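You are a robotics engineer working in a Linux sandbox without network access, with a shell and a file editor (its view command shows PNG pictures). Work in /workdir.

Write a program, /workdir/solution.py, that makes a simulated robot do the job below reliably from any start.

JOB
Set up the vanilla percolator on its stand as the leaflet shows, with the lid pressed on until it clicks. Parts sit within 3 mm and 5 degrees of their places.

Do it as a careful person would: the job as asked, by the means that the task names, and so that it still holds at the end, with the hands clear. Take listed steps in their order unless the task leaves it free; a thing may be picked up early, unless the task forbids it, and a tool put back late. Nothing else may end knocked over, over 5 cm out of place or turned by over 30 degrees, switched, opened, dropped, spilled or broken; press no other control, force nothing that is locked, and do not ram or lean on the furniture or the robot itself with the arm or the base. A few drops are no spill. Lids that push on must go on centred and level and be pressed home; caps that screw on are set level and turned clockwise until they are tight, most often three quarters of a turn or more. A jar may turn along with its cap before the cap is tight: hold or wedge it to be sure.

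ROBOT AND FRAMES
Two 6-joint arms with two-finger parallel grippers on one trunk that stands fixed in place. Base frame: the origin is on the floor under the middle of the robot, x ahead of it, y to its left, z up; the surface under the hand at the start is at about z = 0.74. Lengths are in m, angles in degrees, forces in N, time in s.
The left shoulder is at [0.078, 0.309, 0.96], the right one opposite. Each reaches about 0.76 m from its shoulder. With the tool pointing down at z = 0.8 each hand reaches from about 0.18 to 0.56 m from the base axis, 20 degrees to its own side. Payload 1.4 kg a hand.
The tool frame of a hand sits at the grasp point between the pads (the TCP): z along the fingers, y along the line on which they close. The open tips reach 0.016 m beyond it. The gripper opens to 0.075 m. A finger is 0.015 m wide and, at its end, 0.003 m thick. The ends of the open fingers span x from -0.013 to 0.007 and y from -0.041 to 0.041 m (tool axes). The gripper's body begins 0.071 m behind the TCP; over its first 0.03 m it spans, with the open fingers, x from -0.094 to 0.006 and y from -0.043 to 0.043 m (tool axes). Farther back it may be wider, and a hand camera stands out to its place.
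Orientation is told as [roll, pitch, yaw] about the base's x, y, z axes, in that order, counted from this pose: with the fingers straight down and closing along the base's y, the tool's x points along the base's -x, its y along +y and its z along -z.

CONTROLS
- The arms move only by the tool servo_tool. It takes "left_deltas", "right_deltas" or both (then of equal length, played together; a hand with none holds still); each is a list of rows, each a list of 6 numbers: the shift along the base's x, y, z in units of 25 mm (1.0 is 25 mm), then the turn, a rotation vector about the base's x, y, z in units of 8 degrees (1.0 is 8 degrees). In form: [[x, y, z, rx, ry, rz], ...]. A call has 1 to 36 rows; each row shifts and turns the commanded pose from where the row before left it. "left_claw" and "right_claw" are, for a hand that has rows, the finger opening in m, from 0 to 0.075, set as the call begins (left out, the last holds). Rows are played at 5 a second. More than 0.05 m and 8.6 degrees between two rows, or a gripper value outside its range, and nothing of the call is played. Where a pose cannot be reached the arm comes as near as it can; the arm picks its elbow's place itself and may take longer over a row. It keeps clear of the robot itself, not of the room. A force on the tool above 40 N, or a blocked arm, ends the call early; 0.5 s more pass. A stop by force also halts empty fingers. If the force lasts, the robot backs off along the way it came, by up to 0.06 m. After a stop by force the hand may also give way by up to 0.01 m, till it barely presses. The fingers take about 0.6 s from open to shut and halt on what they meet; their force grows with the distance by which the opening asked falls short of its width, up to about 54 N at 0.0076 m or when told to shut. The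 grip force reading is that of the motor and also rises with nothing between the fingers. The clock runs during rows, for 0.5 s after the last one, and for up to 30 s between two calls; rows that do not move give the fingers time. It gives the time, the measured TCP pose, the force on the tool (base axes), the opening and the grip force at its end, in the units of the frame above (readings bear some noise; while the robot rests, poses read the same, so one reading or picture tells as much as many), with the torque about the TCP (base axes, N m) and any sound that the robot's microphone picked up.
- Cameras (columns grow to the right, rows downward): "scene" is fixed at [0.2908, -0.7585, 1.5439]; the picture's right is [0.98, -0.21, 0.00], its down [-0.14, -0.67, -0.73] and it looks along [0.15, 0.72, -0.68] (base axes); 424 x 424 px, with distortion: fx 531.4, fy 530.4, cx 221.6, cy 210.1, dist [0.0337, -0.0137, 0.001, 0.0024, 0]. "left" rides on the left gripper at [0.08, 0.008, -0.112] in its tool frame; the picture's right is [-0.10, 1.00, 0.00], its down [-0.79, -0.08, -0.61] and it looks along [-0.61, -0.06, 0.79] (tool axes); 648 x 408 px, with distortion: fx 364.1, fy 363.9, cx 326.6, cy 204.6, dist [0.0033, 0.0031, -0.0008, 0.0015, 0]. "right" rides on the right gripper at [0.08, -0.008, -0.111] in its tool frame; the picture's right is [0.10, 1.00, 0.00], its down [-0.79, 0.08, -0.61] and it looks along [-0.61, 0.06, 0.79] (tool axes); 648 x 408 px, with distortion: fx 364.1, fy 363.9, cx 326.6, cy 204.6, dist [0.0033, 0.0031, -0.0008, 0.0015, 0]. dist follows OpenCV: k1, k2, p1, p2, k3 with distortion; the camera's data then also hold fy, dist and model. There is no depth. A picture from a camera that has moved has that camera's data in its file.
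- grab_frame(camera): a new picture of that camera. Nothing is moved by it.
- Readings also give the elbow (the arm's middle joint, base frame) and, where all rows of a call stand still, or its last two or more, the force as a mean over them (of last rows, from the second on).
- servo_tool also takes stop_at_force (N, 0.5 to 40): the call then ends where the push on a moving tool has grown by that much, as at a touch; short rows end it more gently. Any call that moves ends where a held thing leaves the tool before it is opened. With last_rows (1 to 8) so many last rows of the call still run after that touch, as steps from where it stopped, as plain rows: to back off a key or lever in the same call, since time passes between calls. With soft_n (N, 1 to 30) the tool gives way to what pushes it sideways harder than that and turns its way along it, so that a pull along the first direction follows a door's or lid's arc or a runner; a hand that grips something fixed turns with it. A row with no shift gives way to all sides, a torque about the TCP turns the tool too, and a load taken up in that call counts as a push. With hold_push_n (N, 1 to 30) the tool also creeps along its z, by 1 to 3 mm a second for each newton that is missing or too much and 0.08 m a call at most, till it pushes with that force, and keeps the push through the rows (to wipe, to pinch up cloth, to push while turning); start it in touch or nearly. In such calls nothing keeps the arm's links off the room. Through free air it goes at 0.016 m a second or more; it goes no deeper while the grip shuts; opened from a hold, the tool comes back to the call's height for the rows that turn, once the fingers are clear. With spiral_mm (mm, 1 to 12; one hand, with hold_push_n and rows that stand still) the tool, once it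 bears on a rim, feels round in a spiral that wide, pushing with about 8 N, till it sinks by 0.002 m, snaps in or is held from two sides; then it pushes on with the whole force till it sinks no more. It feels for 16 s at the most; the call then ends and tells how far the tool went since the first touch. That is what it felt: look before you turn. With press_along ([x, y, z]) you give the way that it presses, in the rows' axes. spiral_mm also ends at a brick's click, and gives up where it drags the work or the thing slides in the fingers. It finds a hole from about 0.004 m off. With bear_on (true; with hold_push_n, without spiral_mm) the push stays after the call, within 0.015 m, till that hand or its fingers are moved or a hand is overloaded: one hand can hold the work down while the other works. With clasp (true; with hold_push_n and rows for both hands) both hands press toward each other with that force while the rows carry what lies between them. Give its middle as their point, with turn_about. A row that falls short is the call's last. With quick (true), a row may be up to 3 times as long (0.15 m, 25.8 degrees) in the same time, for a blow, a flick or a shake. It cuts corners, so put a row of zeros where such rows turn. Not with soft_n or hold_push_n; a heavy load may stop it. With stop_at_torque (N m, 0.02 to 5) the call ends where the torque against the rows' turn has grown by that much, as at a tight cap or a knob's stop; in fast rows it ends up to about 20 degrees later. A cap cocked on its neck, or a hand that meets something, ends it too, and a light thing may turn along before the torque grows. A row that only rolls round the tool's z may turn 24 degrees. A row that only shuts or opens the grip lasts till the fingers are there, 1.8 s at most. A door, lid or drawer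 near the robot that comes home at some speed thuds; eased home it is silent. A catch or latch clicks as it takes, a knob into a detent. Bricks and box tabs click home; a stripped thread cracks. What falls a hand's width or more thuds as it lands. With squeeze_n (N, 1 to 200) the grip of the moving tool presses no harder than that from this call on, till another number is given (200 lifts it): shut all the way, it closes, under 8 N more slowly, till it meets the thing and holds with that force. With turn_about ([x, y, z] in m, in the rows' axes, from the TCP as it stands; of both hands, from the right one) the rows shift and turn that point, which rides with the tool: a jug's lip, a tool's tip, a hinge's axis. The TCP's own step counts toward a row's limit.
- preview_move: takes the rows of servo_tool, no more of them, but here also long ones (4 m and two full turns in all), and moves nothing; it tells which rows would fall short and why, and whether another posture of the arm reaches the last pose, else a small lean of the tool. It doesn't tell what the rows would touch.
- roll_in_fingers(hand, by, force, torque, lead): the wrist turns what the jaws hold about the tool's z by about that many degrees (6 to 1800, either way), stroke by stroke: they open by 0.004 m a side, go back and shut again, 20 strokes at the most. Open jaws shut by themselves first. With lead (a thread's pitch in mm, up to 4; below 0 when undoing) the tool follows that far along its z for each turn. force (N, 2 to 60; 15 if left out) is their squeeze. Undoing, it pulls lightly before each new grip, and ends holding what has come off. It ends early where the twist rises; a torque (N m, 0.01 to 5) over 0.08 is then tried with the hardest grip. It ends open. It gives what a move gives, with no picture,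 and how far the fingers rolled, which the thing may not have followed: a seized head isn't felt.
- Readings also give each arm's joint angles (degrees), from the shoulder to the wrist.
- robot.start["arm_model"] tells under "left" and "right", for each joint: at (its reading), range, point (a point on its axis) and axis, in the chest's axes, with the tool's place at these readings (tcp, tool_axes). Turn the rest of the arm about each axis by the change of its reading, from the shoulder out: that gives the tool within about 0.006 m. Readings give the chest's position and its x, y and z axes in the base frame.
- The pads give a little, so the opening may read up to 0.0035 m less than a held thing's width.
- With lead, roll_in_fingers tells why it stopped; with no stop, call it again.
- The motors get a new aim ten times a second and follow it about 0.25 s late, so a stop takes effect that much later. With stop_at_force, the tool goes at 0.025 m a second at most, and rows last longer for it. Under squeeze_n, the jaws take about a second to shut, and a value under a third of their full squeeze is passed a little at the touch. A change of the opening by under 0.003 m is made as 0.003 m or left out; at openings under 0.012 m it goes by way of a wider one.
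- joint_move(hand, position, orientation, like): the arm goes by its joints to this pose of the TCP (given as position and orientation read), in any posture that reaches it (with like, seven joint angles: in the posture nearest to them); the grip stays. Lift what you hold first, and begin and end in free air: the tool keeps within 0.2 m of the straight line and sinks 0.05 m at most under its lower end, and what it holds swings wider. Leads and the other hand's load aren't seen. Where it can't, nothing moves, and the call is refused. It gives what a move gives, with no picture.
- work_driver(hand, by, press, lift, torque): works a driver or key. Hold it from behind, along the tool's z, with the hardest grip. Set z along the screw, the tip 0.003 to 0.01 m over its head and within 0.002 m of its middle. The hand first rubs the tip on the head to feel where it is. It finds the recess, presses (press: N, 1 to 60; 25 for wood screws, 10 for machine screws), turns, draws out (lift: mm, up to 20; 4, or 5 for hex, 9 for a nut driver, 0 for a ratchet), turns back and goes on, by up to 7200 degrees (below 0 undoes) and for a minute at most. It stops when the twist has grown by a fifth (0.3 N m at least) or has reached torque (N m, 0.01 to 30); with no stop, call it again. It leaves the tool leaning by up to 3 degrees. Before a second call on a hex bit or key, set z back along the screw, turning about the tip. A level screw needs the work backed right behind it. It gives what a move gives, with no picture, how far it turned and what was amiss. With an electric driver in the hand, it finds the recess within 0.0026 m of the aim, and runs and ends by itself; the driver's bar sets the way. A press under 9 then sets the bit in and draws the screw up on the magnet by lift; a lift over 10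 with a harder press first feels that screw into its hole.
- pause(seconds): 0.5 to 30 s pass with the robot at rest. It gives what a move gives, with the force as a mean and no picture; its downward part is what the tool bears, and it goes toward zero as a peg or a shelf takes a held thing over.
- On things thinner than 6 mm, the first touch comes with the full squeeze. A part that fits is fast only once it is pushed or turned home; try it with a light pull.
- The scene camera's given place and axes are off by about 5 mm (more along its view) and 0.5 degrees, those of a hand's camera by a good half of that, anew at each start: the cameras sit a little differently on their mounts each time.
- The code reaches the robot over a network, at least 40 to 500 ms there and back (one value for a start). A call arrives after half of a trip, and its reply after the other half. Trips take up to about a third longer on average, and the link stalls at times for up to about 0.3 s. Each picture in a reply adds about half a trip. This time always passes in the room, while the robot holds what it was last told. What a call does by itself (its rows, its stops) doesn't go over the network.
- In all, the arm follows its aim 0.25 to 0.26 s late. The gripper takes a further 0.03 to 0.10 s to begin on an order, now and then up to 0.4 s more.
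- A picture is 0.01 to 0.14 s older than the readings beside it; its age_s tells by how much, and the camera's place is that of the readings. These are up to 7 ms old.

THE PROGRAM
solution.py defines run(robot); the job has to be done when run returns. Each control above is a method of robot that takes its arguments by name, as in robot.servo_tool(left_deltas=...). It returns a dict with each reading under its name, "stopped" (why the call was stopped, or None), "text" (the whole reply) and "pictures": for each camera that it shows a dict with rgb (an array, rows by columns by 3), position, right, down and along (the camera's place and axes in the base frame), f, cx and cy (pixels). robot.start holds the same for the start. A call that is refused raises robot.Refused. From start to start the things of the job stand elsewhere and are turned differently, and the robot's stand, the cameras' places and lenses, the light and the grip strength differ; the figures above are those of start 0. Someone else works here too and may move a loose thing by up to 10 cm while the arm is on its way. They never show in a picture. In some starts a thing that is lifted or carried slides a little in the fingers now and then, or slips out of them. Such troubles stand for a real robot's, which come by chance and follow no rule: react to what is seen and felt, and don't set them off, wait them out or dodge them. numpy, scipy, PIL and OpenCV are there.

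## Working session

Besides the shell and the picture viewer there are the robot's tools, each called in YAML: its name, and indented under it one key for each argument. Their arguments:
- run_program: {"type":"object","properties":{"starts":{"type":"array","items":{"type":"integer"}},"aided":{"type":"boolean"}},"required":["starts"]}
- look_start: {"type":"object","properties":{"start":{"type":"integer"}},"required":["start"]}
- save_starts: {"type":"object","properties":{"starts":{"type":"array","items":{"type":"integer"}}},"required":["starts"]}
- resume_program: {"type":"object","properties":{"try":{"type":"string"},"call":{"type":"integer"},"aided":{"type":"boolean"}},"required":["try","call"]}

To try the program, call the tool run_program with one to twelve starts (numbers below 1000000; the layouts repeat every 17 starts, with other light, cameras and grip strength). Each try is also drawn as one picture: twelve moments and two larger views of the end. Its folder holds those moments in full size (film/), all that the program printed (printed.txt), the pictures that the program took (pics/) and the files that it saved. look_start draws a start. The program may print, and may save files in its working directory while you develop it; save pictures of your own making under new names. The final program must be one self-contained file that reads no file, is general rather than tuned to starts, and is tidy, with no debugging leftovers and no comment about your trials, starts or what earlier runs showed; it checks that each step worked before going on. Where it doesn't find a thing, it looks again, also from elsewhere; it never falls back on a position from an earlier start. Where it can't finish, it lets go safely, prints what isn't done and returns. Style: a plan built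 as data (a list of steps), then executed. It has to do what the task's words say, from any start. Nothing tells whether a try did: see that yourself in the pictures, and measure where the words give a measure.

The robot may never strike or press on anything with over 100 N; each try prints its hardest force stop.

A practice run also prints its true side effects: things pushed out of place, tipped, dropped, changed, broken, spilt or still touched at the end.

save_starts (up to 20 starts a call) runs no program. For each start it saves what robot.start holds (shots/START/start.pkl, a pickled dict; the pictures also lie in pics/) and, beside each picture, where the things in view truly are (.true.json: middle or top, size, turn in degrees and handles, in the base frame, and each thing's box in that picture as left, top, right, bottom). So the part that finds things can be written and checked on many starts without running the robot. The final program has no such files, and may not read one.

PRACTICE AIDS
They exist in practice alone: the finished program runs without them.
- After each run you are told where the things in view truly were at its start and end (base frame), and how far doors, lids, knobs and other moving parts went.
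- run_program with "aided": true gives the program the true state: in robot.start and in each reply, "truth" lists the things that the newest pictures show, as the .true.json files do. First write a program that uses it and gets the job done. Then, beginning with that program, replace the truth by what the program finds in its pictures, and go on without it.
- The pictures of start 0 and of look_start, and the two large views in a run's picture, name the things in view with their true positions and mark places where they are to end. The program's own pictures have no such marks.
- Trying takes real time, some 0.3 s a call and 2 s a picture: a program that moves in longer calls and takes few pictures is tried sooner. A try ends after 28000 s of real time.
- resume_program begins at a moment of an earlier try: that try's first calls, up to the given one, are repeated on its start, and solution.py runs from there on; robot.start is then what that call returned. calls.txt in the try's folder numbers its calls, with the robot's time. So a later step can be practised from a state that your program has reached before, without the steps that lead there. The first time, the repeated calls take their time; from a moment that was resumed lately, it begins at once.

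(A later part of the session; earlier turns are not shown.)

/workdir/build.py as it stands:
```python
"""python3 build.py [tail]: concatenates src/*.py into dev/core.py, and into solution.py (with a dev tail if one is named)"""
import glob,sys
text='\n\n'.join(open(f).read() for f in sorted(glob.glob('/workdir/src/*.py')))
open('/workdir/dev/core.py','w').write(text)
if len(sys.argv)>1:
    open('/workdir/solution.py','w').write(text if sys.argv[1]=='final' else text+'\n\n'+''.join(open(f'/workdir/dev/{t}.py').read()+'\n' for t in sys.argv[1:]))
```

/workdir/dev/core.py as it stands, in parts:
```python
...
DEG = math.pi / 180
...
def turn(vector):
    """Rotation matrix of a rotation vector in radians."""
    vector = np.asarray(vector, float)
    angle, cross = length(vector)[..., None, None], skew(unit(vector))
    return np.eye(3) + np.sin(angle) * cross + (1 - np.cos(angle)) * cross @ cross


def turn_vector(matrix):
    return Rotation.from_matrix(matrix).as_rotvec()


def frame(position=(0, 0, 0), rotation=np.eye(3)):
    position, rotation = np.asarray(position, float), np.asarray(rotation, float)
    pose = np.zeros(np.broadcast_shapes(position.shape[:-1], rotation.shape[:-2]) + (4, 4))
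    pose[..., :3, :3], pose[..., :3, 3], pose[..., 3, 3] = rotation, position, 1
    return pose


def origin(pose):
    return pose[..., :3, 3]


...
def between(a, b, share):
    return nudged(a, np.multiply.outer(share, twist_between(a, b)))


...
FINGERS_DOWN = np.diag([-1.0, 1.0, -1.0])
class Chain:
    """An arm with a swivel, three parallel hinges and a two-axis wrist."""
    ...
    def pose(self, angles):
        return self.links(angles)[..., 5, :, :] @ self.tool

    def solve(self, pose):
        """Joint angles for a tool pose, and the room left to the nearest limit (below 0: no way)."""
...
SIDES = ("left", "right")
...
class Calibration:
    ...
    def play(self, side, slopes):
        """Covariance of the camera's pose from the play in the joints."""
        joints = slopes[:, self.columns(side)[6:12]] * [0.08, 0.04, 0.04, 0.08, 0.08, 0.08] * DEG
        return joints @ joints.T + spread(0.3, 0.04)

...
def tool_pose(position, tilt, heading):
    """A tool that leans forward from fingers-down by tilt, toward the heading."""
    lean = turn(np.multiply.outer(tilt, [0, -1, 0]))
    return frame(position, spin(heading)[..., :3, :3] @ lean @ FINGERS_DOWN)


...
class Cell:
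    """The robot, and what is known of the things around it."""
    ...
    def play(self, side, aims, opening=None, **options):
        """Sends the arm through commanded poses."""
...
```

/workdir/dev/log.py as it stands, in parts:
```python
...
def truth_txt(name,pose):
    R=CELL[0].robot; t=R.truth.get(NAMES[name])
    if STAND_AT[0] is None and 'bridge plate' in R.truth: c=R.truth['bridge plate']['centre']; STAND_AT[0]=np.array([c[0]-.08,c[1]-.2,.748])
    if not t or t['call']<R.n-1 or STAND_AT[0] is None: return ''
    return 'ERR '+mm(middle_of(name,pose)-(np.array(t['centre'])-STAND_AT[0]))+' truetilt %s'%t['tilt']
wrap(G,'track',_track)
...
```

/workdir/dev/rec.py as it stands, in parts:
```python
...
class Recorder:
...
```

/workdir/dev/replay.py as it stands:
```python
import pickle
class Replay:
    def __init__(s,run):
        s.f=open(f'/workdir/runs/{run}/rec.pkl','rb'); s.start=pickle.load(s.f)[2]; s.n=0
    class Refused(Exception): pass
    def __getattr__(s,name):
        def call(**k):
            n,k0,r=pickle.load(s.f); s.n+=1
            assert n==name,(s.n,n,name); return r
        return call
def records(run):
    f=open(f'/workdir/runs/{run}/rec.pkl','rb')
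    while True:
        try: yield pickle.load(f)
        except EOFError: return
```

View /tmp/a.png

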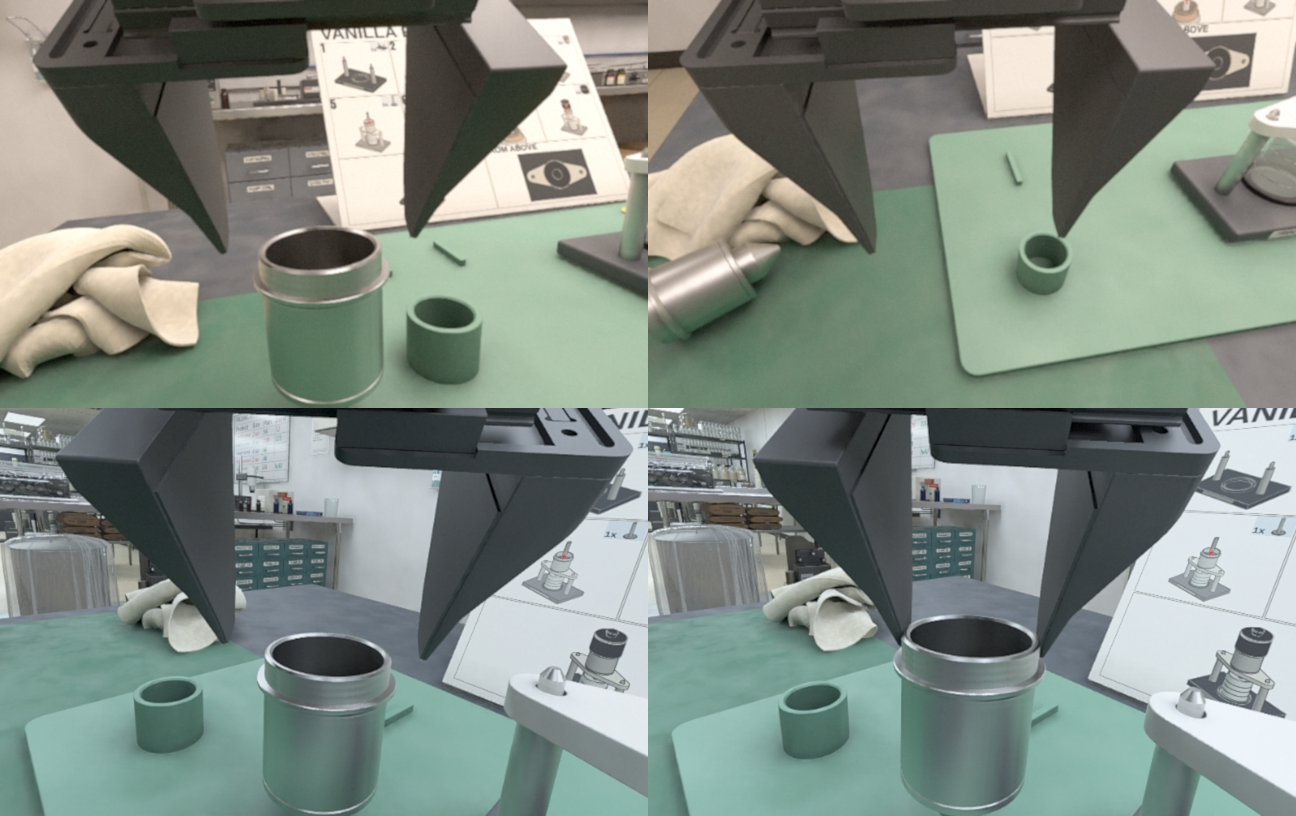

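```bash
cd /workdir; sed -n '130,$p' runs/012_start59/log.txt | sed 's/ sd \[[^]]*\]//; s/ F \[/ F[/; s/truetilt/tt/' | grep -v "views\|travel" | cut -c1-150
```

```text
===== sieve
move sieve right a38 cost 0.0
  #141 sight_rest sieve q0.72 m[93]/[120] [-100.0  39.3  -0.5] tilt 0.1 moved [ 0.0 0.2 -0.3] 0.1deg ERR [-0.0 0.2 -0.4] tt 0
  #143 sight_rest sieve q0.76 m[73]/[86] [-99.9 39.6 -0.3] tilt 0.2 moved [0.1 0.4 0.2] 0.3deg ERR [ 0.3 0.6 -0.2] tt 0
#144 t268 r take n7 [-114.2  29.0  91.3] lag [-3.4 -1.1 1.7] F[-1.4, -1.8, -0.4] w26.0
#145 t270 r settle n3 [-110.3  30.8  90.3] lag [-2.2 -0.4 2.5] F[2.4, 3.6, -1.0] w26.0
  #146 sight_rest sieve q0.76 m[73]/[86] [-99.9 39.5 -0.1] tilt 0.2 moved [ 0.4 0.3 -0.3] 0.3deg ERR [ 0.3 0.6 -0.0] tt 0
#147 t272 r take n3 [-105.1  35.8  78.4] lag [-3.4 -0.6 1.3] F[-1.8, -0.1, 1.7] w26.0
#148 t274 r grip n4 [-103.4  35.7  78.7] lag [-1.7 -0.7 1.6] F[-1.2, 0.5, -0.2] w11.1
#149 t276 r take n10 sieve [-101.6  37.6  28.7] tilt 0.4 lag [-3.7 -1.8 -5.7] F[1.0, 0.2, -0.3] w11.1
  #150 sight_load sieve q0.78 m[71]/[82] [-101.9  38.3  28.0] tilt 0.8 moved [-0.3 0.7 -0.7] 0.4deg ERR [0.5 0.8 0.1] tt 1
  #154 sight_load sieve q0.70 m[66 62]/[83 90] [ -1.9 -0.1 170.8] tilt 0.2 moved [-0.2 -0.3 1.1] 0.1deg ERR [ 0.2 -0.1 -0.1] tt 0
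#155 t289 r hover n3 sieve [ -2.0 -0.3 165.3] tilt 0.4 lag [-2.5 0.1 0.6] F[0.6, 0.6, 1.4] w11.1
#156 t290 r settle n3 sieve [ -1.2 -0.5 164.1] tilt 0.4 lag [-3.7 -0.2 0.2] F[-1.1, -0.8, -0.3] w11.1
#157 t292 r settle n3 sieve [ 1.7  0.1 161.4] tilt 0.2 lag [-2.4 -0.1 -2.5] F[-0.1, 0.1, 0.0] w11.1
#158 t293 r settle n3 sieve [ 1.4 -0.2 163.2] tilt 0.2 lag [-1.9 -0.3 -4.0] F[-0.9, 0.5, -1.9] w11.1
#159 t294 r hover n3 sieve [ 1.8  0.5 160.6] tilt 0.1 lag [-1.6 0.2 -1.6] F[0.7, 1.1, 0.7] w11.1
  #161 sight_load sieve q0.70 m[65 61]/[81 90] [ 1.6  0.4 160.4] tilt 0.3 moved [-0.2 -0.2 -0.2] 0.3deg ERR [-0.2 0.3 0.5] tt 0
#162 t296 r settle n3 sieve [ 0.1 -0.6 156.6] tilt 0.3 lag [-1.8 -0.4 -5.0] F[1.5, 0.7, -0.4] w11.1
#163 t298 r settle n3 sieve [ 0.6 -0.1 159.8] tilt 0.2 lag [-2.0 -0.4 -4.9] F[6.1, 4.1, 2.3] w11.1
#164 t299 r sink n3 sieve [ 1.4 -0.6 152.8] tilt 0.3 lag [-1.5 -1.1 -3.3] F[-0.5, 0.3, 0.7] w11.1
#165 t301 r sink n5 sieve [ 0.9  0.1 140.3] tilt 0.4 lag [-1.9 -0.5 -1.2] F[1.3, 0.8, 0.0] w11.1
#166 t303 r sink n6 sieve [ 0.9 -0.4 125.7] tilt 0.5 lag [-2.0 -0.7 -0.7] F[1.0, 0.9, 0.9] w11.1
#167 t304 r sink n5 sieve [ 1.0  0.7 114.3] tilt 0.9 lag [-2.4 0.1 2.2] F[1.8, 1.5, 0.5] w11.1
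#168 t306 r sink n3 sieve [ 0.9 -0.4 112.2] tilt 0.8 lag [-2.4 0.5 0.8] F[-0.4, 0.5, 0.6] w11.1
#169 t307 r sink n5 sieve [ 2.0 -0.7 100.4] tilt 1.1 lag [-1.8 0.2 3.2] F[1.0, 0.3, 2.3] w11.1
#170 t309 r grip n4 [ -3.1 -4.9 178.5] lag [-1.7 -0.1 3.1] F[-0.8, 0.7, -0.1] w26.0
#171 t312 r let_go n10 [-25.7 -18.4 211.1] lag [ 0.3 0.8 -0.8] F[0.9, 1.5, -0.1] w26.0
  #173 sight_rest sieve q0.66 m[29 26]/[39 34] [ 2.2 -0.2 100.0] tilt 0.1 moved [0.2 0.5 1.3] 1.0deg ERR [ 0.2 -0.3 0.1] tt 0
===== basket
move basket right a37 cost 0.8
  #176 sight_rest basket q0.88 m[131]/[139] [-108.5 -243.5  0.2] tilt 0.4 moved [ 0.4 -0.1 -0.4] 0.1deg ERR [ 0.3 -0.4 0.1] tt 0
  #178 sight_rest basket q0.80 m[111]/[129] [-109.3 -243.1  0.4] tilt 0.1 moved [-0.8 0.3 0.2] 0.3deg ERR [-0.3 -0.1 0.4] tt 0
#179 t327 r take n7 [-126.1 -242.5  79.7] lag [-3.2 -0.2 0.1] F[-2.4, -0.7, 0.0] w65.5
#180 t328 r settle n3 [-123.1 -242.2  80.2] lag [-2.8 -0.1 0.6] F[-1.4, -0.1, -0.5] w65.5
  #181 sight_rest basket q0.74 m[107]/[135] [-109.6 -243.2  0.5] tilt 0.3 moved [-0.8 0.0 0.2] 0.6deg ERR [-0.4 -0.3 0.4] tt 0
#182 t330 r take n3 [-116.3 -242.9  69.2] lag [-4.2 -0.2 0.2] F[-2.5, 0.5, 1.3] w65.5
#183 t332 r settle n3 [-113.0 -242.9  70.7] lag [-2.2 -0.3 1.7] F[-1.5, 1.0, 0.8] w65.5
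#184 t333 r settle n3 [-113.2 -242.6  69.9] lag [-1.1 -0.0 2.4] F[0.4, 0.0, 0.0] w65.5
#185 t336 r grip n4 [-113.0 -243.2  69.6] lag [-0.9 -0.6 2.1] F[-0.1, 0.1, -0.3] w42.7
#186 t338 r take n10 basket [-113.5 -242.9  30.4] tilt 1.3 lag [-5.2 -0.0 -4.5] F[0.8, 0.4, -2.4] w42.7
  #187 sight_load basket q0.68 m[96]/[130] [-112.5 -242.9  30.0] tilt 1.2 moved [ 0.9 -0.1 -0.3] 0.2deg ERR [ 1.2 -0.0 -0.0] tt 1
#189 t348 r settle n3 basket [ 1.5 -0.9 194.0] tilt 0.5 lag [-3.1 -2.9 -2.0] F[-2.5, -1.7, -1.9] w42.5
  #192 sight_load basket q0.70 m[93 50]/[125  70] [ 3.1 -0.9 189.0] tilt 1.8 moved [ 1.6 -0.1 -5.1] 2.3deg ERR [ 0.3 -0.3 -0.1] tt 1
#193 t354 r hover n3 basket [ 2.0 -0.7 189.0] tilt 0.2 lag [-3.1 -2.8 -2.1] F[-2.7, -1.3, -2.1] w42.5
#194 t356 r hover n3 basket [ 2.5  0.3 184.5] tilt 0.1 lag [-2.4 -1.6 -1.6] F[1.5, 0.7, 1.4] w42.5
  #196 sight_load basket q0.72 m[95 51]/[125  70] [ 2.5  0.5 184.6] tilt 0.1 moved [-0.1 0.2 0.1] 0.1deg ERR [-0.4 0.5 0.5] tt 1
#197 t358 r settle n3 basket [ 1.8 -0.1 182.7] tilt 0.3 lag [-2.4 -1.1 -3.5] F[0.1, 0.0, -1.6] w42.5
#198 t359 r settle n3 basket [ 1.9 -1.1 185.7] tilt 0.3 lag [-2.2 -1.8 -4.1] F[-3.0, -2.4, -3.4] w42.5
#199 t360 r sink n3 basket [ 1.9 -1.4 176.6] tilt 0.6 lag [-1.8 -1.9 -4.7] F[6.1, 2.5, 1.4] w42.5
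#200 t362 r sink n3 basket [ 1.1 -0.8 166.9] tilt 0.8 lag [-2.4 -1.6 -6.9] F[2.6, 1.9, 0.0] w42.5
#201 t363 r hover n3 basket [ 1.0 -0.3 160.1] tilt 0.9 lag [-2.8 -1.2 -7.3] F[3.3, 1.9, 0.5] w42.5
  #203 sight_load basket q0.70 m[91 79]/[125 108] [ 0.7 -0.6 159.8] tilt 1.3 moved [-0.3 -0.3 -0.4] 0.5deg ERR [-0.6 -0.4 0.7] tt 1
#204 t365 r settle n3 basket [ 1.8 -0.6 159.9] tilt 0.4 lag [-3.2 -1.5 -7.5] F[0.9, 0.7, 0.1] w42.5
#205 t367 r sink n3 basket [ 1.7 -0.4 152.8] tilt 0.4 lag [-3.4 -1.4 -6.0] F[1.1, 0.4, -0.6] w42.5
#206 t368 r sink n5 basket [ 2.1 -0.5 139.6] tilt 0.5 lag [-3.2 -1.6 -4.6] F[1.2, 1.1, 0.3] w42.5
#207 t370 r sink n6 basket [ 1.9 -0.7 125.0] tilt 0.6 lag [-3.4 -1.9 -3.8] F[1.5, 1.3, 0.7] w42.5
#208 t372 r sink n6 basket [ 1.8 -0.6 111.5] tilt 0.8 lag [-3.7 -2.1 -1.9] F[0.6, 0.0, -1.1] w42.5
#209 t374 r grip n4 [ -2.2 -2.1 185.9] lag [-3.6 -2.2 -2.4] F[1.1, 0.5, 0.9] w57.5
#210 t377 r let_go n10 [-23.0 -13.6 223.3] lag [ 0.4 0.5 -1.2] F[0.0, 0.6, 0.4] w57.5
  #212 sight_rest basket q0.67 m[69 50]/[86 82] [ 1.3  0.2 104.1] tilt 0.4 moved [-0.5 0.7 -0.1] 0.7deg ERR [ 0.3 -0.0 0.1] tt 0
===== disc
move disc right a30 cost 2.3
  #215 sight_rest disc q0.75 m[82]/[99] [ 40.2 -115.2  -0.5] tilt 0.3 moved [-0.0 0.1 -0.3] 0.8deg ERR [ 0.2 -0.2 -0.4] tt 0
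  #217 sight_rest disc q0.27 m[4]/[4] [ 39.6 -114.9  0.0] tilt 0.4 moved [-0.6 0.3 0.5] 0.2deg ERR [-0.4 0.1 0.0] tt 0
#218 t396 r take n7 [ 39.8 -128.3  36.5] lag [ 0.2 -1.2 3.9] F[-0.6, -0.3, 0.8] w39.6
#219 t397 r settle n3 [ 40.0 -127.3  33.7] lag [ 0.5 -1.1 5.0] F[1.2, 0.5, 0.7] w39.6
  #220 sight_rest disc q0.00 m[0]/[0] [ 40.2 -115.3  -0.2] tilt 0.3 moved [0.0 0.0 0.0] 0.0deg ERR [ 0.2 -0.4 -0.1] tt 0
#221 t399 r take n3 [ 38.3 -121.4  20.4] lag [-1.6 -1.9 3.3] F[-1.8, -0.9, 0.6] w39.6
#222 t400 r settle n3 [ 39.7 -120.6  20.2] lag [-1.5 -1.9 3.2] F[-2.9, -0.2, 1.2] w39.6
#223 t402 r grip n4 [ 41.9 -119.6  20.3] lag [ 0.7 -0.8 3.3] F[-2.7, -0.9, 0.9] w22.4
#224 t405 r take n9 disc [ 38.3 -114.6  26.3] tilt 0.9 lag [-2.8 -0.8 -5.8] F[6.8, 1.1, -2.0] w22.4
  #225 sight_load disc q0.60 m[46]/[67] [ 39.4 -113.2  25.4] tilt 0.5 moved [ 1.0 1.5 -0.9] 0.4deg ERR [-0.5 -0.2 0.5] tt 1
  #230 sight_load disc q0.67 m[60 55]/[83 78] [ 2.6 -1.2 198.3] tilt 0.7 moved [ 1.5 -0.4 0.3] 0.5deg ERR [ 0.5 0.8 -0.7] tt 0
#231 t423 r hover n3 disc [ 1.6 -0.5 191.8] tilt 0.4 lag [-0.4 -1.0 0.9] F[0.8, 0.8, 0.5] w22.4
#232 t424 r hover n3 disc [ 1.6 -0.7 186.5] tilt 0.4 lag [-0.5 -1.1 0.6] F[0.3, 0.2, 1.4] w22.4
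  #234 sight_load disc q0.66 m[57 56]/[82 78] [ 1.6 -0.8 186.1] tilt 1.0 moved [-0.0 -0.1 -0.4] 0.7deg ERR [ 0.6 1.3 -0.8] tt 1
#235 t426 r settle n3 disc [ 0.4  0.5 181.2] tilt 0.3 lag [-1.4 -1.2 -4.1] F[8.3, 5.4, 1.9] w22.4
#236 t427 r settle n3 disc [ 1.6  2.4 189.0] tilt 0.5 lag [-1.4 0.3 -0.7] F[-7.1, -3.8, -2.4] w22.4
#237 t429 r settle n3 disc [ 1.6  1.2 188.4] tilt 0.3 lag [-1.6 0.4 1.8] F[-0.6, 0.2, 0.6] w22.4
#238 t430 r settle n3 disc [ 1.5  0.9 186.8] tilt 0.3 lag [-1.8 0.4 2.8] F[4.4, 2.3, 2.0] w22.4
#239 t432 r sink n3 disc [ 2.3  1.5 177.1] tilt 0.3 lag [-1.1 1.1 1.7] F[-5.9, -3.9, -3.0] w22.4
#240 t433 r sink n4 disc [ 2.8  0.5 167.9] tilt 0.4 lag [-0.3 0.5 2.9] F[1.2, 1.0, 1.1] w22.4
#241 t435 r grip n4 [ -3.2 -2.9 189.0] lag [-0.5 0.7 2.8] F[0.5, 1.1, 1.3] w38.4
#242 t437 r let_go n10 [-21.9 -14.6 219.7] lag [-0.2 0.6 -5.9] F[-4.5, -2.3, -2.7] w38.4
  #244 sight_rest disc q0.73 m[68 72]/[89 92] [ 2.2  0.3 167.4] tilt 0.9 moved [-0.7 -0.2 -0.3] 1.2deg ERR [ 0.1 0.4 -0.6] tt 0
===== lid
move lid right a38 cost 0.0
  #247 sight_rest lid q0.76 m[103]/[126] [ 34.0 -184.4  -0.5] tilt 1.3 moved [-0.4 -0.1 -0.2] 1.6deg ERR [ 0.6 -0.3 0.2] tt 0
  #249 sight_rest lid q0.80 m[104]/[120] [ 34.4 -184.2  -0.0] tilt 0.7 moved [0.4 0.2 0.5] 2.0deg ERR [ 0.1 -0.3 0.6] tt 0
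#250 t452 r take n7 [ 19.6 -186.9  48.9] lag [-1.9 -0.5 0.6] F[-0.6, 0.8, 0.8] w75.0
#251 t454 r settle n3 [ 21.2 -186.8  48.8] lag [-1.8 -0.8 1.1] F[-2.3, -0.9, 0.6] w75.0
  #252 sight_rest lid q0.78 m[102]/[120] [ 34.4 -184.2  0.2] tilt 0.9 moved [0.1 0.2 0.2] 0.3deg ERR [-0.1 -0.2 0.8] tt 0
#253 t455 r take n3 [ 28.2 -185.8  37.8] lag [-2.9 -1.2 0.5] F[-2.1, 0.6, 0.1] w75.0
#254 t457 r settle n3 [ 31.8 -184.8  39.1] lag [-0.4 -0.8 2.0] F[-0.2, 1.1, -0.2] w75.0
#255 t458 r settle n3 [ 30.3 -184.9  37.9] lag [-0.2 -0.7 2.1] F[0.2, 0.7, 0.9] w75.0
#256 t460 r grip n4 [ 30.1 -184.7  37.2] lag [-0.4 -0.5 1.4] F[-1.1, -0.4, 0.4] w57.6
#257 t463 r take n9 lid [ 30.6 -184.7  27.0] tilt 0.4 lag [-3.7 -1.1 -7.3] F[-0.6, 0.4, -1.4] w57.6
  #258 sight_load lid q0.67 m[81]/[111] [ 29.1 -185.3  27.1] tilt 2.0 moved [-1.6 -0.5 0.2] 1.6deg ERR [-0.9 -0.2 0.8] tt 1
  #262 sight_load lid q0.63 m[72 50]/[115  70] [ 1.5 -1.5 192.5] tilt 2.7 moved [ 2.4 0.7 -0.4] 3.3deg ERR [-0.7 0.1 1.1] tt 4
#263 t479 r hover n4 lid [ -1.7 -3.1 191.7] tilt 0.4 lag [-2.4 -2.1 1.1] F[0.5, -0.5, -0.2] w57.6
#264 t480 r settle n3 lid [ -0.1 -1.3 189.8] tilt 0.1 lag [-2.4 -2.2 0.4] F[-0.5, -1.5, -1.2] w57.6
#265 t482 r sink n6 lid [ 0.5 -1.4 173.9] tilt 0.3 lag [-1.8 -2.2 -0.3] F[0.3, 1.0, 0.1] w57.6
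#266 t484 r hover n4 lid [ 0.7 -1.2 161.3] tilt 0.1 lag [-1.7 -2.4 0.9] F[1.4, 0.8, 1.0] w57.6
  #268 sight_load lid q0.61 m[69 57]/[110  85] [ 0.0  0.2 161.4] tilt 0.2 moved [-0.7 1.4 0.1] 0.2deg ERR [0.1 0.2 1.1] tt 1
#269 t486 r settle n3 lid [ 0.5 -0.5 160.6] tilt 0.2 lag [-2.7 -2.0 1.1] F[-0.9, -0.8, -0.3] w57.6
#270 t487 r sink n3 lid [ -0.1 -0.8 152.0] tilt 0.4 lag [-3.3 -2.2 1.0] F[3.1, 2.1, 0.8] w57.6
#271 t488 r sink n3 lid [ 1.0 -0.7 147.9] tilt 0.4 lag [-2.7 -2.4 3.4] F[0.9, 0.6, 2.5] w57.6
#272 t490 r grip n4 [ -1.2 -3.2 182.2] lag [-2.4 -2.5 0.2] F[-0.6, -0.2, -0.2] w72.8
#273 t493 r let_go n10 [-23.8 -16.0 211.2] lag [-1.6 -1.4 -7.3] F[3.9, 2.0, 0.0] w72.8
  #275 sight_rest lid q0.71 m[102  76]/[120 122] [ 0.8 -0.4 147.6] tilt 0.5 moved [-0.1 0.2 1.1] 0.8deg ERR [-0.3 -0.5 0.2] tt 0
```

```bash
cd /workdir; cat > solution.py <<'E'
import pickle
def run(robot):
    def show(tag,r):
        t=[(x['name'][-5:],x['centre'],x['tilt']) for x in r.get('truth',[]) if x['name'] in('percolator lid','percolator body')]
        extra=[l for l in r['text'].splitlines() if not l.startswith(('left_','right_','time','chest','right joints'))]
        print(tag,r['time'],r['right_position'],r['right_orientation'],r['right_wrist_force'],r['stopped'],t,extra,[k for k in r if not k.startswith(('left','right','chest'))])
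    show('s',robot.start)
    for f in (8,14,20,26):
        r=robot.servo_tool(right_deltas=[[0]*6]*10,hold_push_n=f,press_along=[0,0,-1]); show(f,r)
    r=robot.servo_tool(right_deltas=[[0]*6]*4); show('still',r)
    r=robot.servo_tool(right_deltas=[[0]*6]*4,right_claw=0.075); show('open',r)
E
```

```text
(no output)
```

resume_program:
  try: "012_start59"
  call: 271
  aided: true

```text
start 59: the program ran to its end; ended at 503 s after 6 calls; force stops 0; side effects: none; picture: runs/013_start59/film.png
truly, at the start (base frame, m): receiving beaker middle [0.425, 0.294, 0.773], turned 149.0 degrees; bridge plate middle [0.59, 0.16, 0.76], turned -90.0 degrees; percolator body middle [0.484, 0.089, 0.793], turned -114.0 degrees; stemmed sieve middle [0.41, -0.001, 0.789], turned 95.0 degrees; vanilla basket middle [0.401, -0.283, 0.78], turned -138.0 degrees; spreader disc middle [0.55, -0.155, 0.754], turned -80.0 degrees; percolator lid middle [0.544, -0.224, 0.776], turned 89.0 degrees; percolator stand middle [0.51, -0.04, 0.799], turned -90.0 degrees; percolator board middle [0.53, -0.04, 0.76], turned -90.0 degrees; cheesecloth middle [0.58, 0.459, 0.768], its own corners [[0.564, 0.44, 0.749], [0.523, 0.351, 0.744], [0.556, 0.523, 0.77], [0.62, 0.607, 0.741]], 21% lying open; tape dispenser middle [0.3, -0.6, 0.936], turned 90.0 degrees; stapler arm middle [0.51, -0.609, 0.941], turned to -0.0 degrees (shut 0.0, open 9.0)
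truly, at the end (base frame, m): receiving beaker middle [0.51, -0.041, 0.792], turned 66.0 degrees; bridge plate middle [0.51, -0.04, 0.839], turned -90.0 degrees; percolator body middle [0.665, -0.11, 0.774], turned 164.0 degrees; vanilla basket middle [0.673, -0.086, 0.774], turned -178.0 degrees; percolator lid middle [0.676, 0.036, 0.779], turned 90.0 degrees; percolator stand middle [0.51, -0.04, 0.799], turned -90.0 degrees; percolator board middle [0.53, -0.04, 0.76], turned -90.0 degrees; percolator leaflet middle [0.787, -0.07, 0.873], turned -90.0 degrees; cheesecloth middle [0.58, 0.459, 0.768], its own corners [[0.564, 0.44, 0.749], [0.523, 0.351, 0.744], [0.556, 0.523, 0.77], [0.62, 0.607, 0.741]], 21% lying open
truly, parts that move: stapler arm turns from 0 (shut) to 9 (open) degrees: -0 at the start, -0 to -0 on the way, -0 at the end
s 488.3 [0.5102, -0.0383, 0.9388] [1.1, -37.5, 31.1] [1.0, 0.8, 2.9] None [(' body', [0.511, -0.04, 0.859], 0), ('r lid', [0.511, -0.04, 0.924], 1)] [] ['stopped', 'text', 'time', 'truth', 'pictures', 'arm_model']
8 491.0 [0.5125, -0.037, 0.9373] [1.0, -39.1, 31.1] [-0.1, -0.5, 6.6] None [(' body', [0.512, -0.04, 0.859], 2), ('r lid', [0.514, -0.04, 0.924], 1)] [] ['stopped', 'text', 'time', 'truth', 'pictures']
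14 493.7 [0.521, -0.0324, 0.936] [1.1, -42.7, 30.9] [-2.6, -1.3, 9.9] None [(' body', [0.514, -0.039, 0.86], 7), ('r lid', [0.522, -0.036, 0.924], 7)] [] ['stopped', 'text', 'time', 'truth', 'pictures']
20 496.4 [0.548, -0.0168, 0.9308] [0.9, -51.4, 31.0] [-0.4, -0.2, 10.2] None [(' body', [0.521, -0.035, 0.866], 27), ('r lid', [0.548, -0.021, 0.923], 27)] [] ['stopped', 'text', 'time', 'truth', 'pictures']
26 499.6 [0.5865, 0.004, 0.9214] [0.1, -64.1, 31.3] [1.3, -0.3, 0.4] stopped in row 10 (right hand): the arm was blocked; the commanded pose is now the measured one [(' body', [0.535, -0.031, 0.87], 54), ('r lid', [0.584, -0.001, 0.915], 52)] ['stops so far: 1', 'stopped in row 10 (right hand): the arm was blocked; the commanded pose is now the measured one'] ['stopped', 'text', 'time', 'stops so far', 'stopped in row 10 (right hand)', 'truth', 'pictures']
still 501.1 [0.5866, 0.0023, 0.9201] [-0.2, -63.7, 31.6] [0.1, -0.2, 0.6] None [(' body', [0.535, -0.032, 0.869], 53), ('r lid', [0.585, -0.004, 0.914], 52)] ['stops so far: 1'] ['stopped', 'text', 'time', 'stops so far', 'truth', 'pictures']
open 502.8 [0.5828, 0.0003, 0.9143] [-0.2, -62.1, 31.7] [0.5, -0.1, 0.5] None [(' body', [0.665, -0.11, 0.774], 88), ('r lid', [0.676, 0.036, 0.779], 135)] ['heard: thud', 'stops so far: 1'] ['stopped', 'text', 'time', 'heard', 'stops so far', 'truth', 'pictures']
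```

```bash
cd /workdir; export OMP_NUM_THREADS=1 OPENBLAS_NUM_THREADS=1; cat src/b_chain.py; sed -n 1,100p src/f_calib.py; cat > dev/stiff.py <<'E'
import sys; sys.path.insert(0,'/workdir/dev')
from core import *
from replay import records
def reading(r,side):
    return frame(r[side+'_position'],Rotation.from_euler('xyz',r[side+'_orientation'],degrees=True).as_matrix()@FINGERS_DOWN)
for run in sys.argv[1:]:
    R=list(records(run)); st=R[0][2]
    for side in SIDES:
        ch=Chain(st,side); aim=reading(st,side); X=[];Y=[]
        for name,k,r in R[1:]:
            if name!='servo_tool' or side+'_deltas' not in k: continue
            for row in k[side+'_deltas']:
                aim=frame(origin(aim)+np.array(row[:3])*.025,turn(np.array(row[3:])*8*DEG)@aim[:3,:3])
            rd=reading(r,side); q=ch.solve(rd)[0]; qc=ch.solve(aim)[0]
            J=np.array([np.r_[origin(ch.pose(q+1e-5*e))-origin(ch.pose(q)),turn_vector(ch.pose(q+1e-5*e)[:3,:3]@ch.pose(q)[:3,:3].T)]/1e-5 for e in np.eye(6)]).T
            X.append(qc-q); Y.append(-J.T@np.r_[r[side+'_wrist_force'],r[side+'_moment']])
        X,Y=np.array(X),np.array(Y)
        if len(X)<20: continue
        print(run,side,len(X))
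        for j in range(6):
            a,b=np.polyfit(X[:,j],Y[:,j],1); print('  j%d kp %.1f off %.2f corr %.2f  dq sd %.2f deg mean %.2f tau sd %.2f'%(j+1,a,b,np.corrcoef(X[:,j],Y[:,j])[0,1],X[:,j].std()/DEG,X[:,j].mean()/DEG,Y[:,j].std()))
E
python3 build.py; python3 dev/stiff.py 012_start59 012_start58
```

```text
# ---------------------------------------------------------------- arm kinematics

JOINTS = [0, 1, 3, 4, 5, 6]
FINGERS_DOWN = np.diag([-1.0, 1.0, -1.0])


class Chain:
    """An arm with a swivel, three parallel hinges and a two-axis wrist."""

    def __init__(self, start, side):
        model = start["arm_model"][side]
        chest = frame(start["chest position"], np.transpose(start["chest axes"]))
        self.at = np.radians(model["at"])[JOINTS]
        self.limits = np.radians(model["range"])[JOINTS]
        self.points = apply(chest, np.array(model["point"])[JOINTS])
        self.axes = unit(rotate(chest, np.array(model["axis"])[JOINTS]))
        self.tool = chest @ frame(model["tcp"], turn(turn_vector(np.transpose(model["tool_axes"]))))
        self.wrist = self.points[4] + self.axes[4] * dot(self.points[5] - self.points[4], self.axes[4])
        ahead = np.cross(self.axes[1], UP)
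        self.ahead = unit(ahead * np.sign(dot(ahead, self.wrist - self.points[0])))

    def links(self, angles):
        """The motion of each link from where it is at the model's readings."""
        moves = hinge(self.points, self.axes * (angles - self.at)[..., None])
        for joint in range(1, 6):
            moves[..., joint, :, :] = moves[..., joint - 1, :, :] @ moves[..., joint, :, :]
        return moves

    def pose(self, angles):
        return self.links(angles)[..., 5, :, :] @ self.tool

    def solve(self, pose):
        """Joint angles for a tool pose, and the room left to the nearest limit (below 0: no way)."""
        points, axes, normal = self.points, self.axes, self.axes[1]
        move = pose @ inverse(self.tool)
        swivel = angle_about(axes[0], self.ahead, point_at(move, self.wrist) - points[0])
        move = hinge(points[0], -np.multiply.outer(swivel, axes[0])) @ move
        roll_axis = rotate(move, axes[5])
        yaw_axis = unit(np.cross(normal, roll_axis)) * np.sign(dot(np.cross(normal, axes[5]), axes[4]))
        pitch = angle_about(normal, axes[4], yaw_axis)
        yaw = angle_about(yaw_axis, rotate(turn(np.multiply.outer(pitch, normal)), axes[5]), roll_axis)
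        roll = angle_about(roll_axis, yaw_axis, rotate(move, axes[4]))

        plane = self.ahead + 1j * np.cross(normal, self.ahead)
        upper, fore = (points[2] - points[1]) @ plane, (points[3] - points[2]) @ plane
        span = (point_at(move, self.wrist) - points[1]) @ plane \
            - np.exp(1j * pitch) * ((self.wrist - points[3]) @ plane)
        stretch = (abs(span) ** 2 - abs(upper) ** 2 - abs(fore) ** 2) / (2 * abs(upper * fore))
        bend, first_bend = np.arccos(np.clip(stretch, -1, 1)), np.angle(fore / upper)
        elbow = bend * np.sign(first_bend) - first_bend
        shoulder = np.angle(span / (upper + fore * np.exp(1j * elbow)))
        senses = np.sign(axes[1:4] @ normal)
        angles = self.at + np.stack([swivel, shoulder * senses[0], elbow * senses[1],
                                     (pitch - shoulder - elbow) * senses[2], yaw, roll], -1)
        middle = self.limits.mean(1)
        angles = middle + wrapped(angles - middle)
        room = np.minimum(angles - self.limits[:, 0], self.limits[:, 1] - angles).min(-1)
        return angles, np.minimum(room, np.where(stretch < 1, (bend - 12 * DEG) / 2, -stretch))
# ---------------------------------------------------------------- from readings to the world

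SIDES = ("left", "right")
LINK_WEIGHTS = np.array([11.8, 9.8, 3.9, 9.8])
STAND_GUESS = np.array([0.52, -0.07, 0.748])


class Calibration:
    """Learns from pictures of the stand where the cameras truly are when the arms give their readings.

    The unknowns are the stand's place (x, y, yaw) and, for each arm, the offset of its foot, the zero
    errors of its joints, the give of its hinges under their own weight and the seat of its camera.
    """

    PER_ARM = 22
    ARM_MEAN = np.r_[np.zeros(4), -0.9 * DEG, np.zeros(7), np.array([0, 0, 0.22, 0.5]) * DEG, np.zeros(6)]
    ARM_SPREAD = np.r_[np.array([7, 4, 3]) * MM,
                       np.array([0.3, 0.4, 0.3, 0.5, 0.6, 0.8, 2.3, 2.3, 2.3, 0.05, 0.08, 0.2, 0.4]) * DEG,
                       np.full(3, 3 * MM), np.full(3, 0.3 * DEG)]

    def __init__(self, chains, mounts):
        self.chains, self.mounts = chains, mounts
        self.mean = np.r_[np.zeros(3), self.ARM_MEAN, self.ARM_MEAN]
        self.weight = np.diag(np.r_[0.04, 0.08, 1.5 * DEG, self.ARM_SPREAD, self.ARM_SPREAD] ** -2.0)
        self.values, self.doubt = self.mean.copy(), np.linalg.inv(self.weight)
        self.records = {side: [] for side in SIDES}
        self.tools = {side: inverse(mount) for side, mount in mounts.items()}

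    def columns(self, side):
        return 3 + SIDES.index(side) * self.PER_ARM + np.arange(self.PER_ARM)

    def world_from_base(self, values=None):
        values = self.values if values is None else values
        return inverse(shifted(spin(values[..., 2]), STAND_GUESS + values[..., :3] * [1, 1, 0]))

    def camera(self, side, reading, values=None):
        """The camera's pose in the world for a reading of the tool's pose."""
        chain = self.chains[side]
        values = self.values if values is None else values
        own = values[..., self.columns(side)]
        links = chain.links(chain.solve(reading)[0])
        points, axes = point_at(links, chain.points), rotate(links, chain.axes)
        masses = np.concatenate([(points[..., 1:4, :] + points[..., 2:5, :]) / 2,
                                 0.6 * points[..., 5:, :] + 0.4 * origin(reading)[..., None, :]], -2)
        errors = own[..., 6:12] + np.zeros(points.shape[:-1])
        for joint in range(1, 5):
            levers = masses[..., joint - 1:, :] - points[..., joint, None, :]
            moment = np.cross(LINK_WEIGHTS[joint - 1:] @ levers, -UP)
            errors[..., joint] += own[..., 11 + joint] * dot(moment, axes[..., joint, :])
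        moves = hinge(points, axes * errors[..., None])
        warp = self.world_from_base(values) @ shifted(hinge(chain.points[0], own[..., 3:6]), own[..., :3])
        for joint in range(6):
            warp = warp @ moves[..., joint, :, :]
        return nudged(warp @ reading @ self.mounts[side], own[..., 16:])

    def tool(self, side, reading):
        return self.camera(side, reading) @ self.tools[side]

    def reading_for(self, side, tool, rounds=3):
        """The reading at which the tool truly has this pose."""
        reading = inverse(self.world_from_base()) @ tool
        for _ in range(rounds):
            reading = reading @ inverse(self.tool(side, reading)) @ tool
        return reading

    def slopes(self, side, reading):
        trials = self.camera(side, reading, self.values + 1e-5 * np.eye(len(self.values)))
        return twist_between(self.camera(side, reading), trials).T / 1e-5

    def play(self, side, slopes):
        """Covariance of the camera's pose from the play in the joints."""
        joints = slopes[:, self.columns(side)[6:12]] * [0.08, 0.04, 0.04, 0.08, 0.08, 0.08] * DEG
        return joints @ joints.T + spread(0.3, 0.04)

    def expect(self, side, reading):
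        """The camera's pose and its covariance."""
        slopes = self.slopes(side, reading)
        return self.camera(side, reading), slopes @ self.doubt @ slopes.T + self.play(side, slopes)

    def learn(self, side, reading, camera, knowledge):
        slopes = self.slopes(side, reading)
        knowledge = np.linalg.solve(np.eye(6) + knowledge @ self.play(side, slopes), knowledge)
        self.records[side].append([reading, camera, knowledge, slopes])
        young = len(self.records[side]) < 8
        for attempt in range(3 if young else 1):
            known, pull = self.weight.copy(), self.weight @ (self.mean - self.values)
            for name, records in self.records.items():
                if young and attempt == 1 and name == side:
                    for record in records:
                        record[3] = self.slopes(name, record[0])
                if records:
                    readings, cameras, knowledges, rows = (np.array(items) for items in zip(*records))
                    misses = twist_between(self.camera(name, readings), cameras)
                    misfit = np.einsum("ni,nij,nj->n", misses, knowledges, misses)
                    trust = 1 / (1 + misfit / 20)
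                    if name == side and attempt == 0:
                        trust[-1] = 1
                    weighted = (trust[:, None, None] * knowledges @ rows).reshape(-1, len(pull))
                    known += rows.reshape(-1, len(pull)).T @ weighted
                    pull += weighted.T @ misses.ravel()
012_start59 left 57
  j1 kp 2.2 off 0.03 corr 0.02  dq sd 0.16 deg mean 0.09 tau sd 0.32
  j2 kp 10.8 off -0.02 corr 0.14  dq sd 0.42 deg mean -0.02 tau sd 0.55
  j3 kp 17.5 off 0.03 corr 0.16  dq sd 0.45 deg mean -0.01 tau sd 0.87
  j4 kp -12.4 off -0.05 corr -0.16  dq sd 0.46 deg mean -0.41 tau sd 0.64
  j5 kp 3.5 off -0.01 corr 0.12  dq sd 0.22 deg mean -0.07 tau sd 0.12
  j6 kp 1.7 off 0.00 corr 0.10  dq sd 0.28 deg mean 0.26 tau sd 0.08
012_start59 right 131
  j1 kp 11.0 off -0.05 corr 0.10  dq sd 0.12 deg mean -0.00 tau sd 0.24
  j2 kp 5.7 off -0.11 corr 0.08  dq sd 0.45 deg mean 0.25 tau sd 0.55
  j3 kp 35.9 off 0.18 corr 0.30  dq sd 0.45 deg mean -0.41 tau sd 0.95
  j4 kp -9.2 off -0.06 corr -0.11  dq sd 0.48 deg mean -0.16 tau sd 0.70
  j5 kp 1.1 off 0.02 corr 0.05  dq sd 0.22 deg mean 0.05 tau sd 0.09
  j6 kp 1.7 off -0.01 corr 0.10  dq sd 0.16 deg mean 0.11 tau sd 0.05
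012_start58 left 51
  j1 kp 24.9 off 0.02 corr 0.22  dq sd 0.15 deg mean -0.00 tau sd 0.30
  j2 kp -16.5 off -0.03 corr -0.17  dq sd 0.34 deg mean 0.04 tau sd 0.58
  j3 kp 19.2 off -0.17 corr 0.15  dq sd 0.46 deg mean 0.05 tau sd 1.03
  j4 kp 11.1 off -0.10 corr 0.12  dq sd 0.48 deg mean -0.19 tau sd 0.80
  j5 kp -3.7 off -0.00 corr -0.12  dq sd 0.20 deg mean 0.02 tau sd 0.11
  j6 kp 10.6 off -0.00 corr 0.36  dq sd 0.20 deg mean -0.01 tau sd 0.10
```

```bash
cd /workdir; cat > dev/x5.py <<'E'
def run(robot):
    robot=Recorder(robot); c=Cell(robot); side='right'
    def go(goal,n,opening=None,**o):
        c.play(side,between(c.aims[side],goal,np.r_[np.arange(1,n+1)/n,1,1]),opening,**o)
    go(tool_pose([0.36,-0.25,0.95],38*DEG,20*DEG),20,0)
    go(tool_pose([0.45,-0.16,0.85],38*DEG,20*DEG),12)
    for z in [0.775,0.765,0.76,0.755,0.75,0.745,0.74,0.735,0.73,0.725,0.72]:
        go(tool_pose([0.45,-0.16,z],38*DEG,20*DEG),3)
    for dx,dy in [(-.005,0),(-.01,0),(-.015,0),(-.01,.005),(-.01,.01),(-.01,0),(-.01,-.005),(-.01,-.01),(-.01,0)]:
        go(tool_pose([0.45+dx,-0.16+dy,0.725],38*DEG,20*DEG),3)
    for z in [0.735,0.745,0.755,0.765,0.775]:
        go(tool_pose([0.44,-0.16,z],38*DEG,20*DEG),3)
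E
python3 build.py rec x5
```

```text
(no output)
```

run_program:
  starts: [59]

```text
start 59: the program crashed; ended at 24 s after 11 calls; force stops 1, the hardest at 41 N; side effects: perc board is still touched; picture: runs/014_start59/film.png
truly, at the start (base frame, m): receiving beaker middle [0.425, 0.294, 0.773], turned 149.0 degrees; bridge plate middle [0.59, 0.16, 0.76], turned -90.0 degrees; percolator body middle [0.484, 0.089, 0.793], turned -114.0 degrees; stemmed sieve middle [0.41, -0.001, 0.789], turned 95.0 degrees; vanilla basket middle [0.401, -0.283, 0.78], turned -138.0 degrees; spreader disc middle [0.55, -0.155, 0.754], turned -80.0 degrees; percolator lid middle [0.544, -0.224, 0.776], turned 89.0 degrees; percolator stand middle [0.51, -0.04, 0.799], turned -90.0 degrees; percolator board middle [0.53, -0.04, 0.76], turned -90.0 degrees; cheesecloth middle [0.58, 0.459, 0.768], its own corners [[0.564, 0.44, 0.749], [0.523, 0.351, 0.744], [0.556, 0.523, 0.77], [0.62, 0.607, 0.741]], 21% lying open; tape dispenser middle [0.3, -0.6, 0.936], turned 90.0 degrees; stapler arm middle [0.51, -0.609, 0.941], turned to -0.0 degrees (shut 0.0, open 9.0)
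truly, at the end (base frame, m): receiving beaker middle [0.425, 0.294, 0.773], turned 149.0 degrees; bridge plate middle [0.59, 0.16, 0.76], turned -90.0 degrees; percolator body middle [0.484, 0.089, 0.793], turned -114.0 degrees; stemmed sieve middle [0.41, -0.001, 0.789], turned 95.0 degrees; vanilla basket middle [0.401, -0.283, 0.78], turned -138.0 degrees; spreader disc middle [0.55, -0.155, 0.754], turned -80.0 degrees; percolator lid middle [0.544, -0.224, 0.776], turned 89.0 degrees; percolator stand middle [0.51, -0.04, 0.799], turned -90.0 degrees; percolator board middle [0.53, -0.04, 0.76], turned -90.0 degrees; percolator leaflet middle [0.787, -0.07, 0.873], turned -90.0 degrees; cheesecloth middle [0.58, 0.459, 0.768], its own corners [[0.564, 0.44, 0.749], [0.523, 0.351, 0.744], [0.556, 0.523, 0.77], [0.62, 0.607, 0.741]], 21% lying open
truly, parts that move: stapler arm turns from 0 (shut) to 9 (open) degrees: -0 at the start, -0 to -0 on the way, -0 at the end
Traceback (most recent call last):
  File "solution.py", line 1948, in run
    go(tool_pose([0.45,-0.16,z],38*DEG,20*DEG),3)
    ~~^^^^^^^^^^^^^^^^^^^^^^^^^^^^^^^^^^^^^^^^^^^
  File "solution.py", line 1944, in go
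    c.play(side,between(c.aims[side],goal,np.r_[np.arange(1,n+1)/n,1,1]),opening,**o)
    ~~~~~~^^^^^^^^^^^^^^^^^^^^^^^^^^^^^^^^^^^^^^^^^^^^^^^^^^^^^^^^^^^^^^^^^^^^^^^^^^^
  File "solution.py", line 1233, in play
    raise Trouble(f"the {side} hand was stopped")
<run_path>.Trouble: the right hand was stopped
```

```bash
cd /workdir; export OMP_NUM_THREADS=1 OPENBLAS_NUM_THREADS=1; cat > dev/stiff2.py <<'E'
import sys; sys.path.insert(0,'/workdir/dev')
from core import *
from replay import records
np.set_printoptions(precision=2,suppress=True,linewidth=200)
def reading(r,side):
    return frame(r[side+'_position'],Rotation.from_euler('xyz',r[side+'_orientation'],degrees=True).as_matrix()@FINGERS_DOWN)
R=list(records(sys.argv[1])); st=R[0][2]; side='right'
ch=Chain(st,side); aim=reading(st,side)
for name,k,r in R[1:]:
    for row in k[side+'_deltas']:
        aim=frame(origin(aim)+np.array(row[:3])*.025,turn(np.array(row[3:])*8*DEG)@aim[:3,:3])
    rd=reading(r,side); q=ch.solve(rd)[0]; qc=ch.solve(aim)[0]
    J=np.array([np.r_[origin(ch.pose(q+1e-5*e))-origin(ch.pose(q)),turn_vector(ch.pose(q+1e-5*e)[:3,:3]@ch.pose(q)[:3,:3].T)]/1e-5 for e in np.eye(6)]).T
    tau=-J.T@np.r_[r[side+'_wrist_force'],r[side+'_moment']]
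    print('%.0f'%(origin(aim)[2]*1e3),origin(rd)*1e3,r[side+'_orientation'][1],r[side+'_wrist_force'],r[side+'_moment'],'dq',(qc-q)/DEG,'tau',tau)
print(r['stopped'])
E
python3 dev/stiff2.py 014_start59
```

```text
950 [ 360.9 -248.6  949. ] -37.6 [0.9, 1.1, 0.7] [0.0, 0.04, 0.0] dq [-0.54 -0.55  0.32 -0.06 -0.64 -0.31] tau [-0.28  0.17  0.48  0.26  0.17 -0.04]
850 [ 448.7 -161.4  848.8] -37.8 [-1.4, -0.1, -0.2] [-0.03, -0.01, 0.01] dq [ 0.13  0.07 -0.32  0.05  0.12  0.42] tau [-0.17 -0.23 -0.56 -0.32  0.04  0.01]
775 [ 452.1 -159.   778. ] -38.3 [0.0, -0.7, 1.0] [0.03, 0.01, 0.05] dq [-0.05  0.28  0.39 -0.36  0.02  0.27] tau [ 0.22  0.35  0.17  0.06 -0.05  0.05]
765 [ 451.8 -159.   768.1] -38.3 [-0.1, 0.1, 1.6] [0.02, 0.04, 0.04] dq [-0.07  0.36  0.29 -0.35  0.01  0.26] tau [-0.09  0.59  0.36  0.14  0.07  0.01]
760 [ 452.1 -159.1  767.6] -38.3 [-3.0, -2.3, 5.5] [-0.02, 0.06, 0.05] dq [-0.04  1.2   0.43 -1.33  0.02  0.28] tau [ 0.43  1.43 -0.13 -0.21 -0.16  0.09]
755 [ 452.1 -159.   767.1] -38.3 [-5.5, -2.2, 11.5] [-0.02, 0.15, 0.01] dq [-0.05  2.08  0.5  -2.28  0.02  0.27] tau [ 0.08  3.27  0.38 -0.11 -0.   -0.  ]
750 [ 452.1 -159.1  766.6] -38.4 [-8.7, -4.2, 15.9] [-0.05, 0.18, 0.0] dq [-0.09  3.01  0.42 -3.02 -0.1   0.24] tau [ 0.42  4.26 -0.06 -0.43 -0.16  0.04]
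745 [ 452.1 -158.8  766.2] -38.4 [-10.3, -4.2, 20.3] [-0.12, 0.18, 0.04] dq [-0.13  3.92  0.45 -3.98 -0.13  0.21] tau [ 0.15  5.69  0.43 -0.28 -0.1   0.08]
740 [ 452.4 -158.9  765.6] -38.5 [-14.2, -5.2, 24.2] [-0.1, 0.25, 0.04] dq [-0.1   4.81  0.4  -4.71 -0.11  0.23] tau [-0.    6.4  -0.31 -0.74 -0.    0.04]
735 [ 452.5 -159.   765.1] -38.5 [-16.0, -6.2, 29.2] [-0.1, 0.25, -0.02] dq [-0.13  5.74  0.37 -5.61 -0.23  0.21] tau [ 0.2   7.98  0.13 -0.6  -0.1   0.01]
730 [ 451.4 -158.6  767.6] -38.4 [-2.0, -0.5, 2.8] [-0.06, 0.02, 0.01] dq [-0.14  7.37  0.24 -7.21  0.03  0.28] tau [-0.1   0.68 -0.17 -0.16  0.    0.03]
stopped in row 5 (right hand): the force on the tool passed its limit at 41 N (the readings are from after the stop); the commanded pose is now the measured one
```

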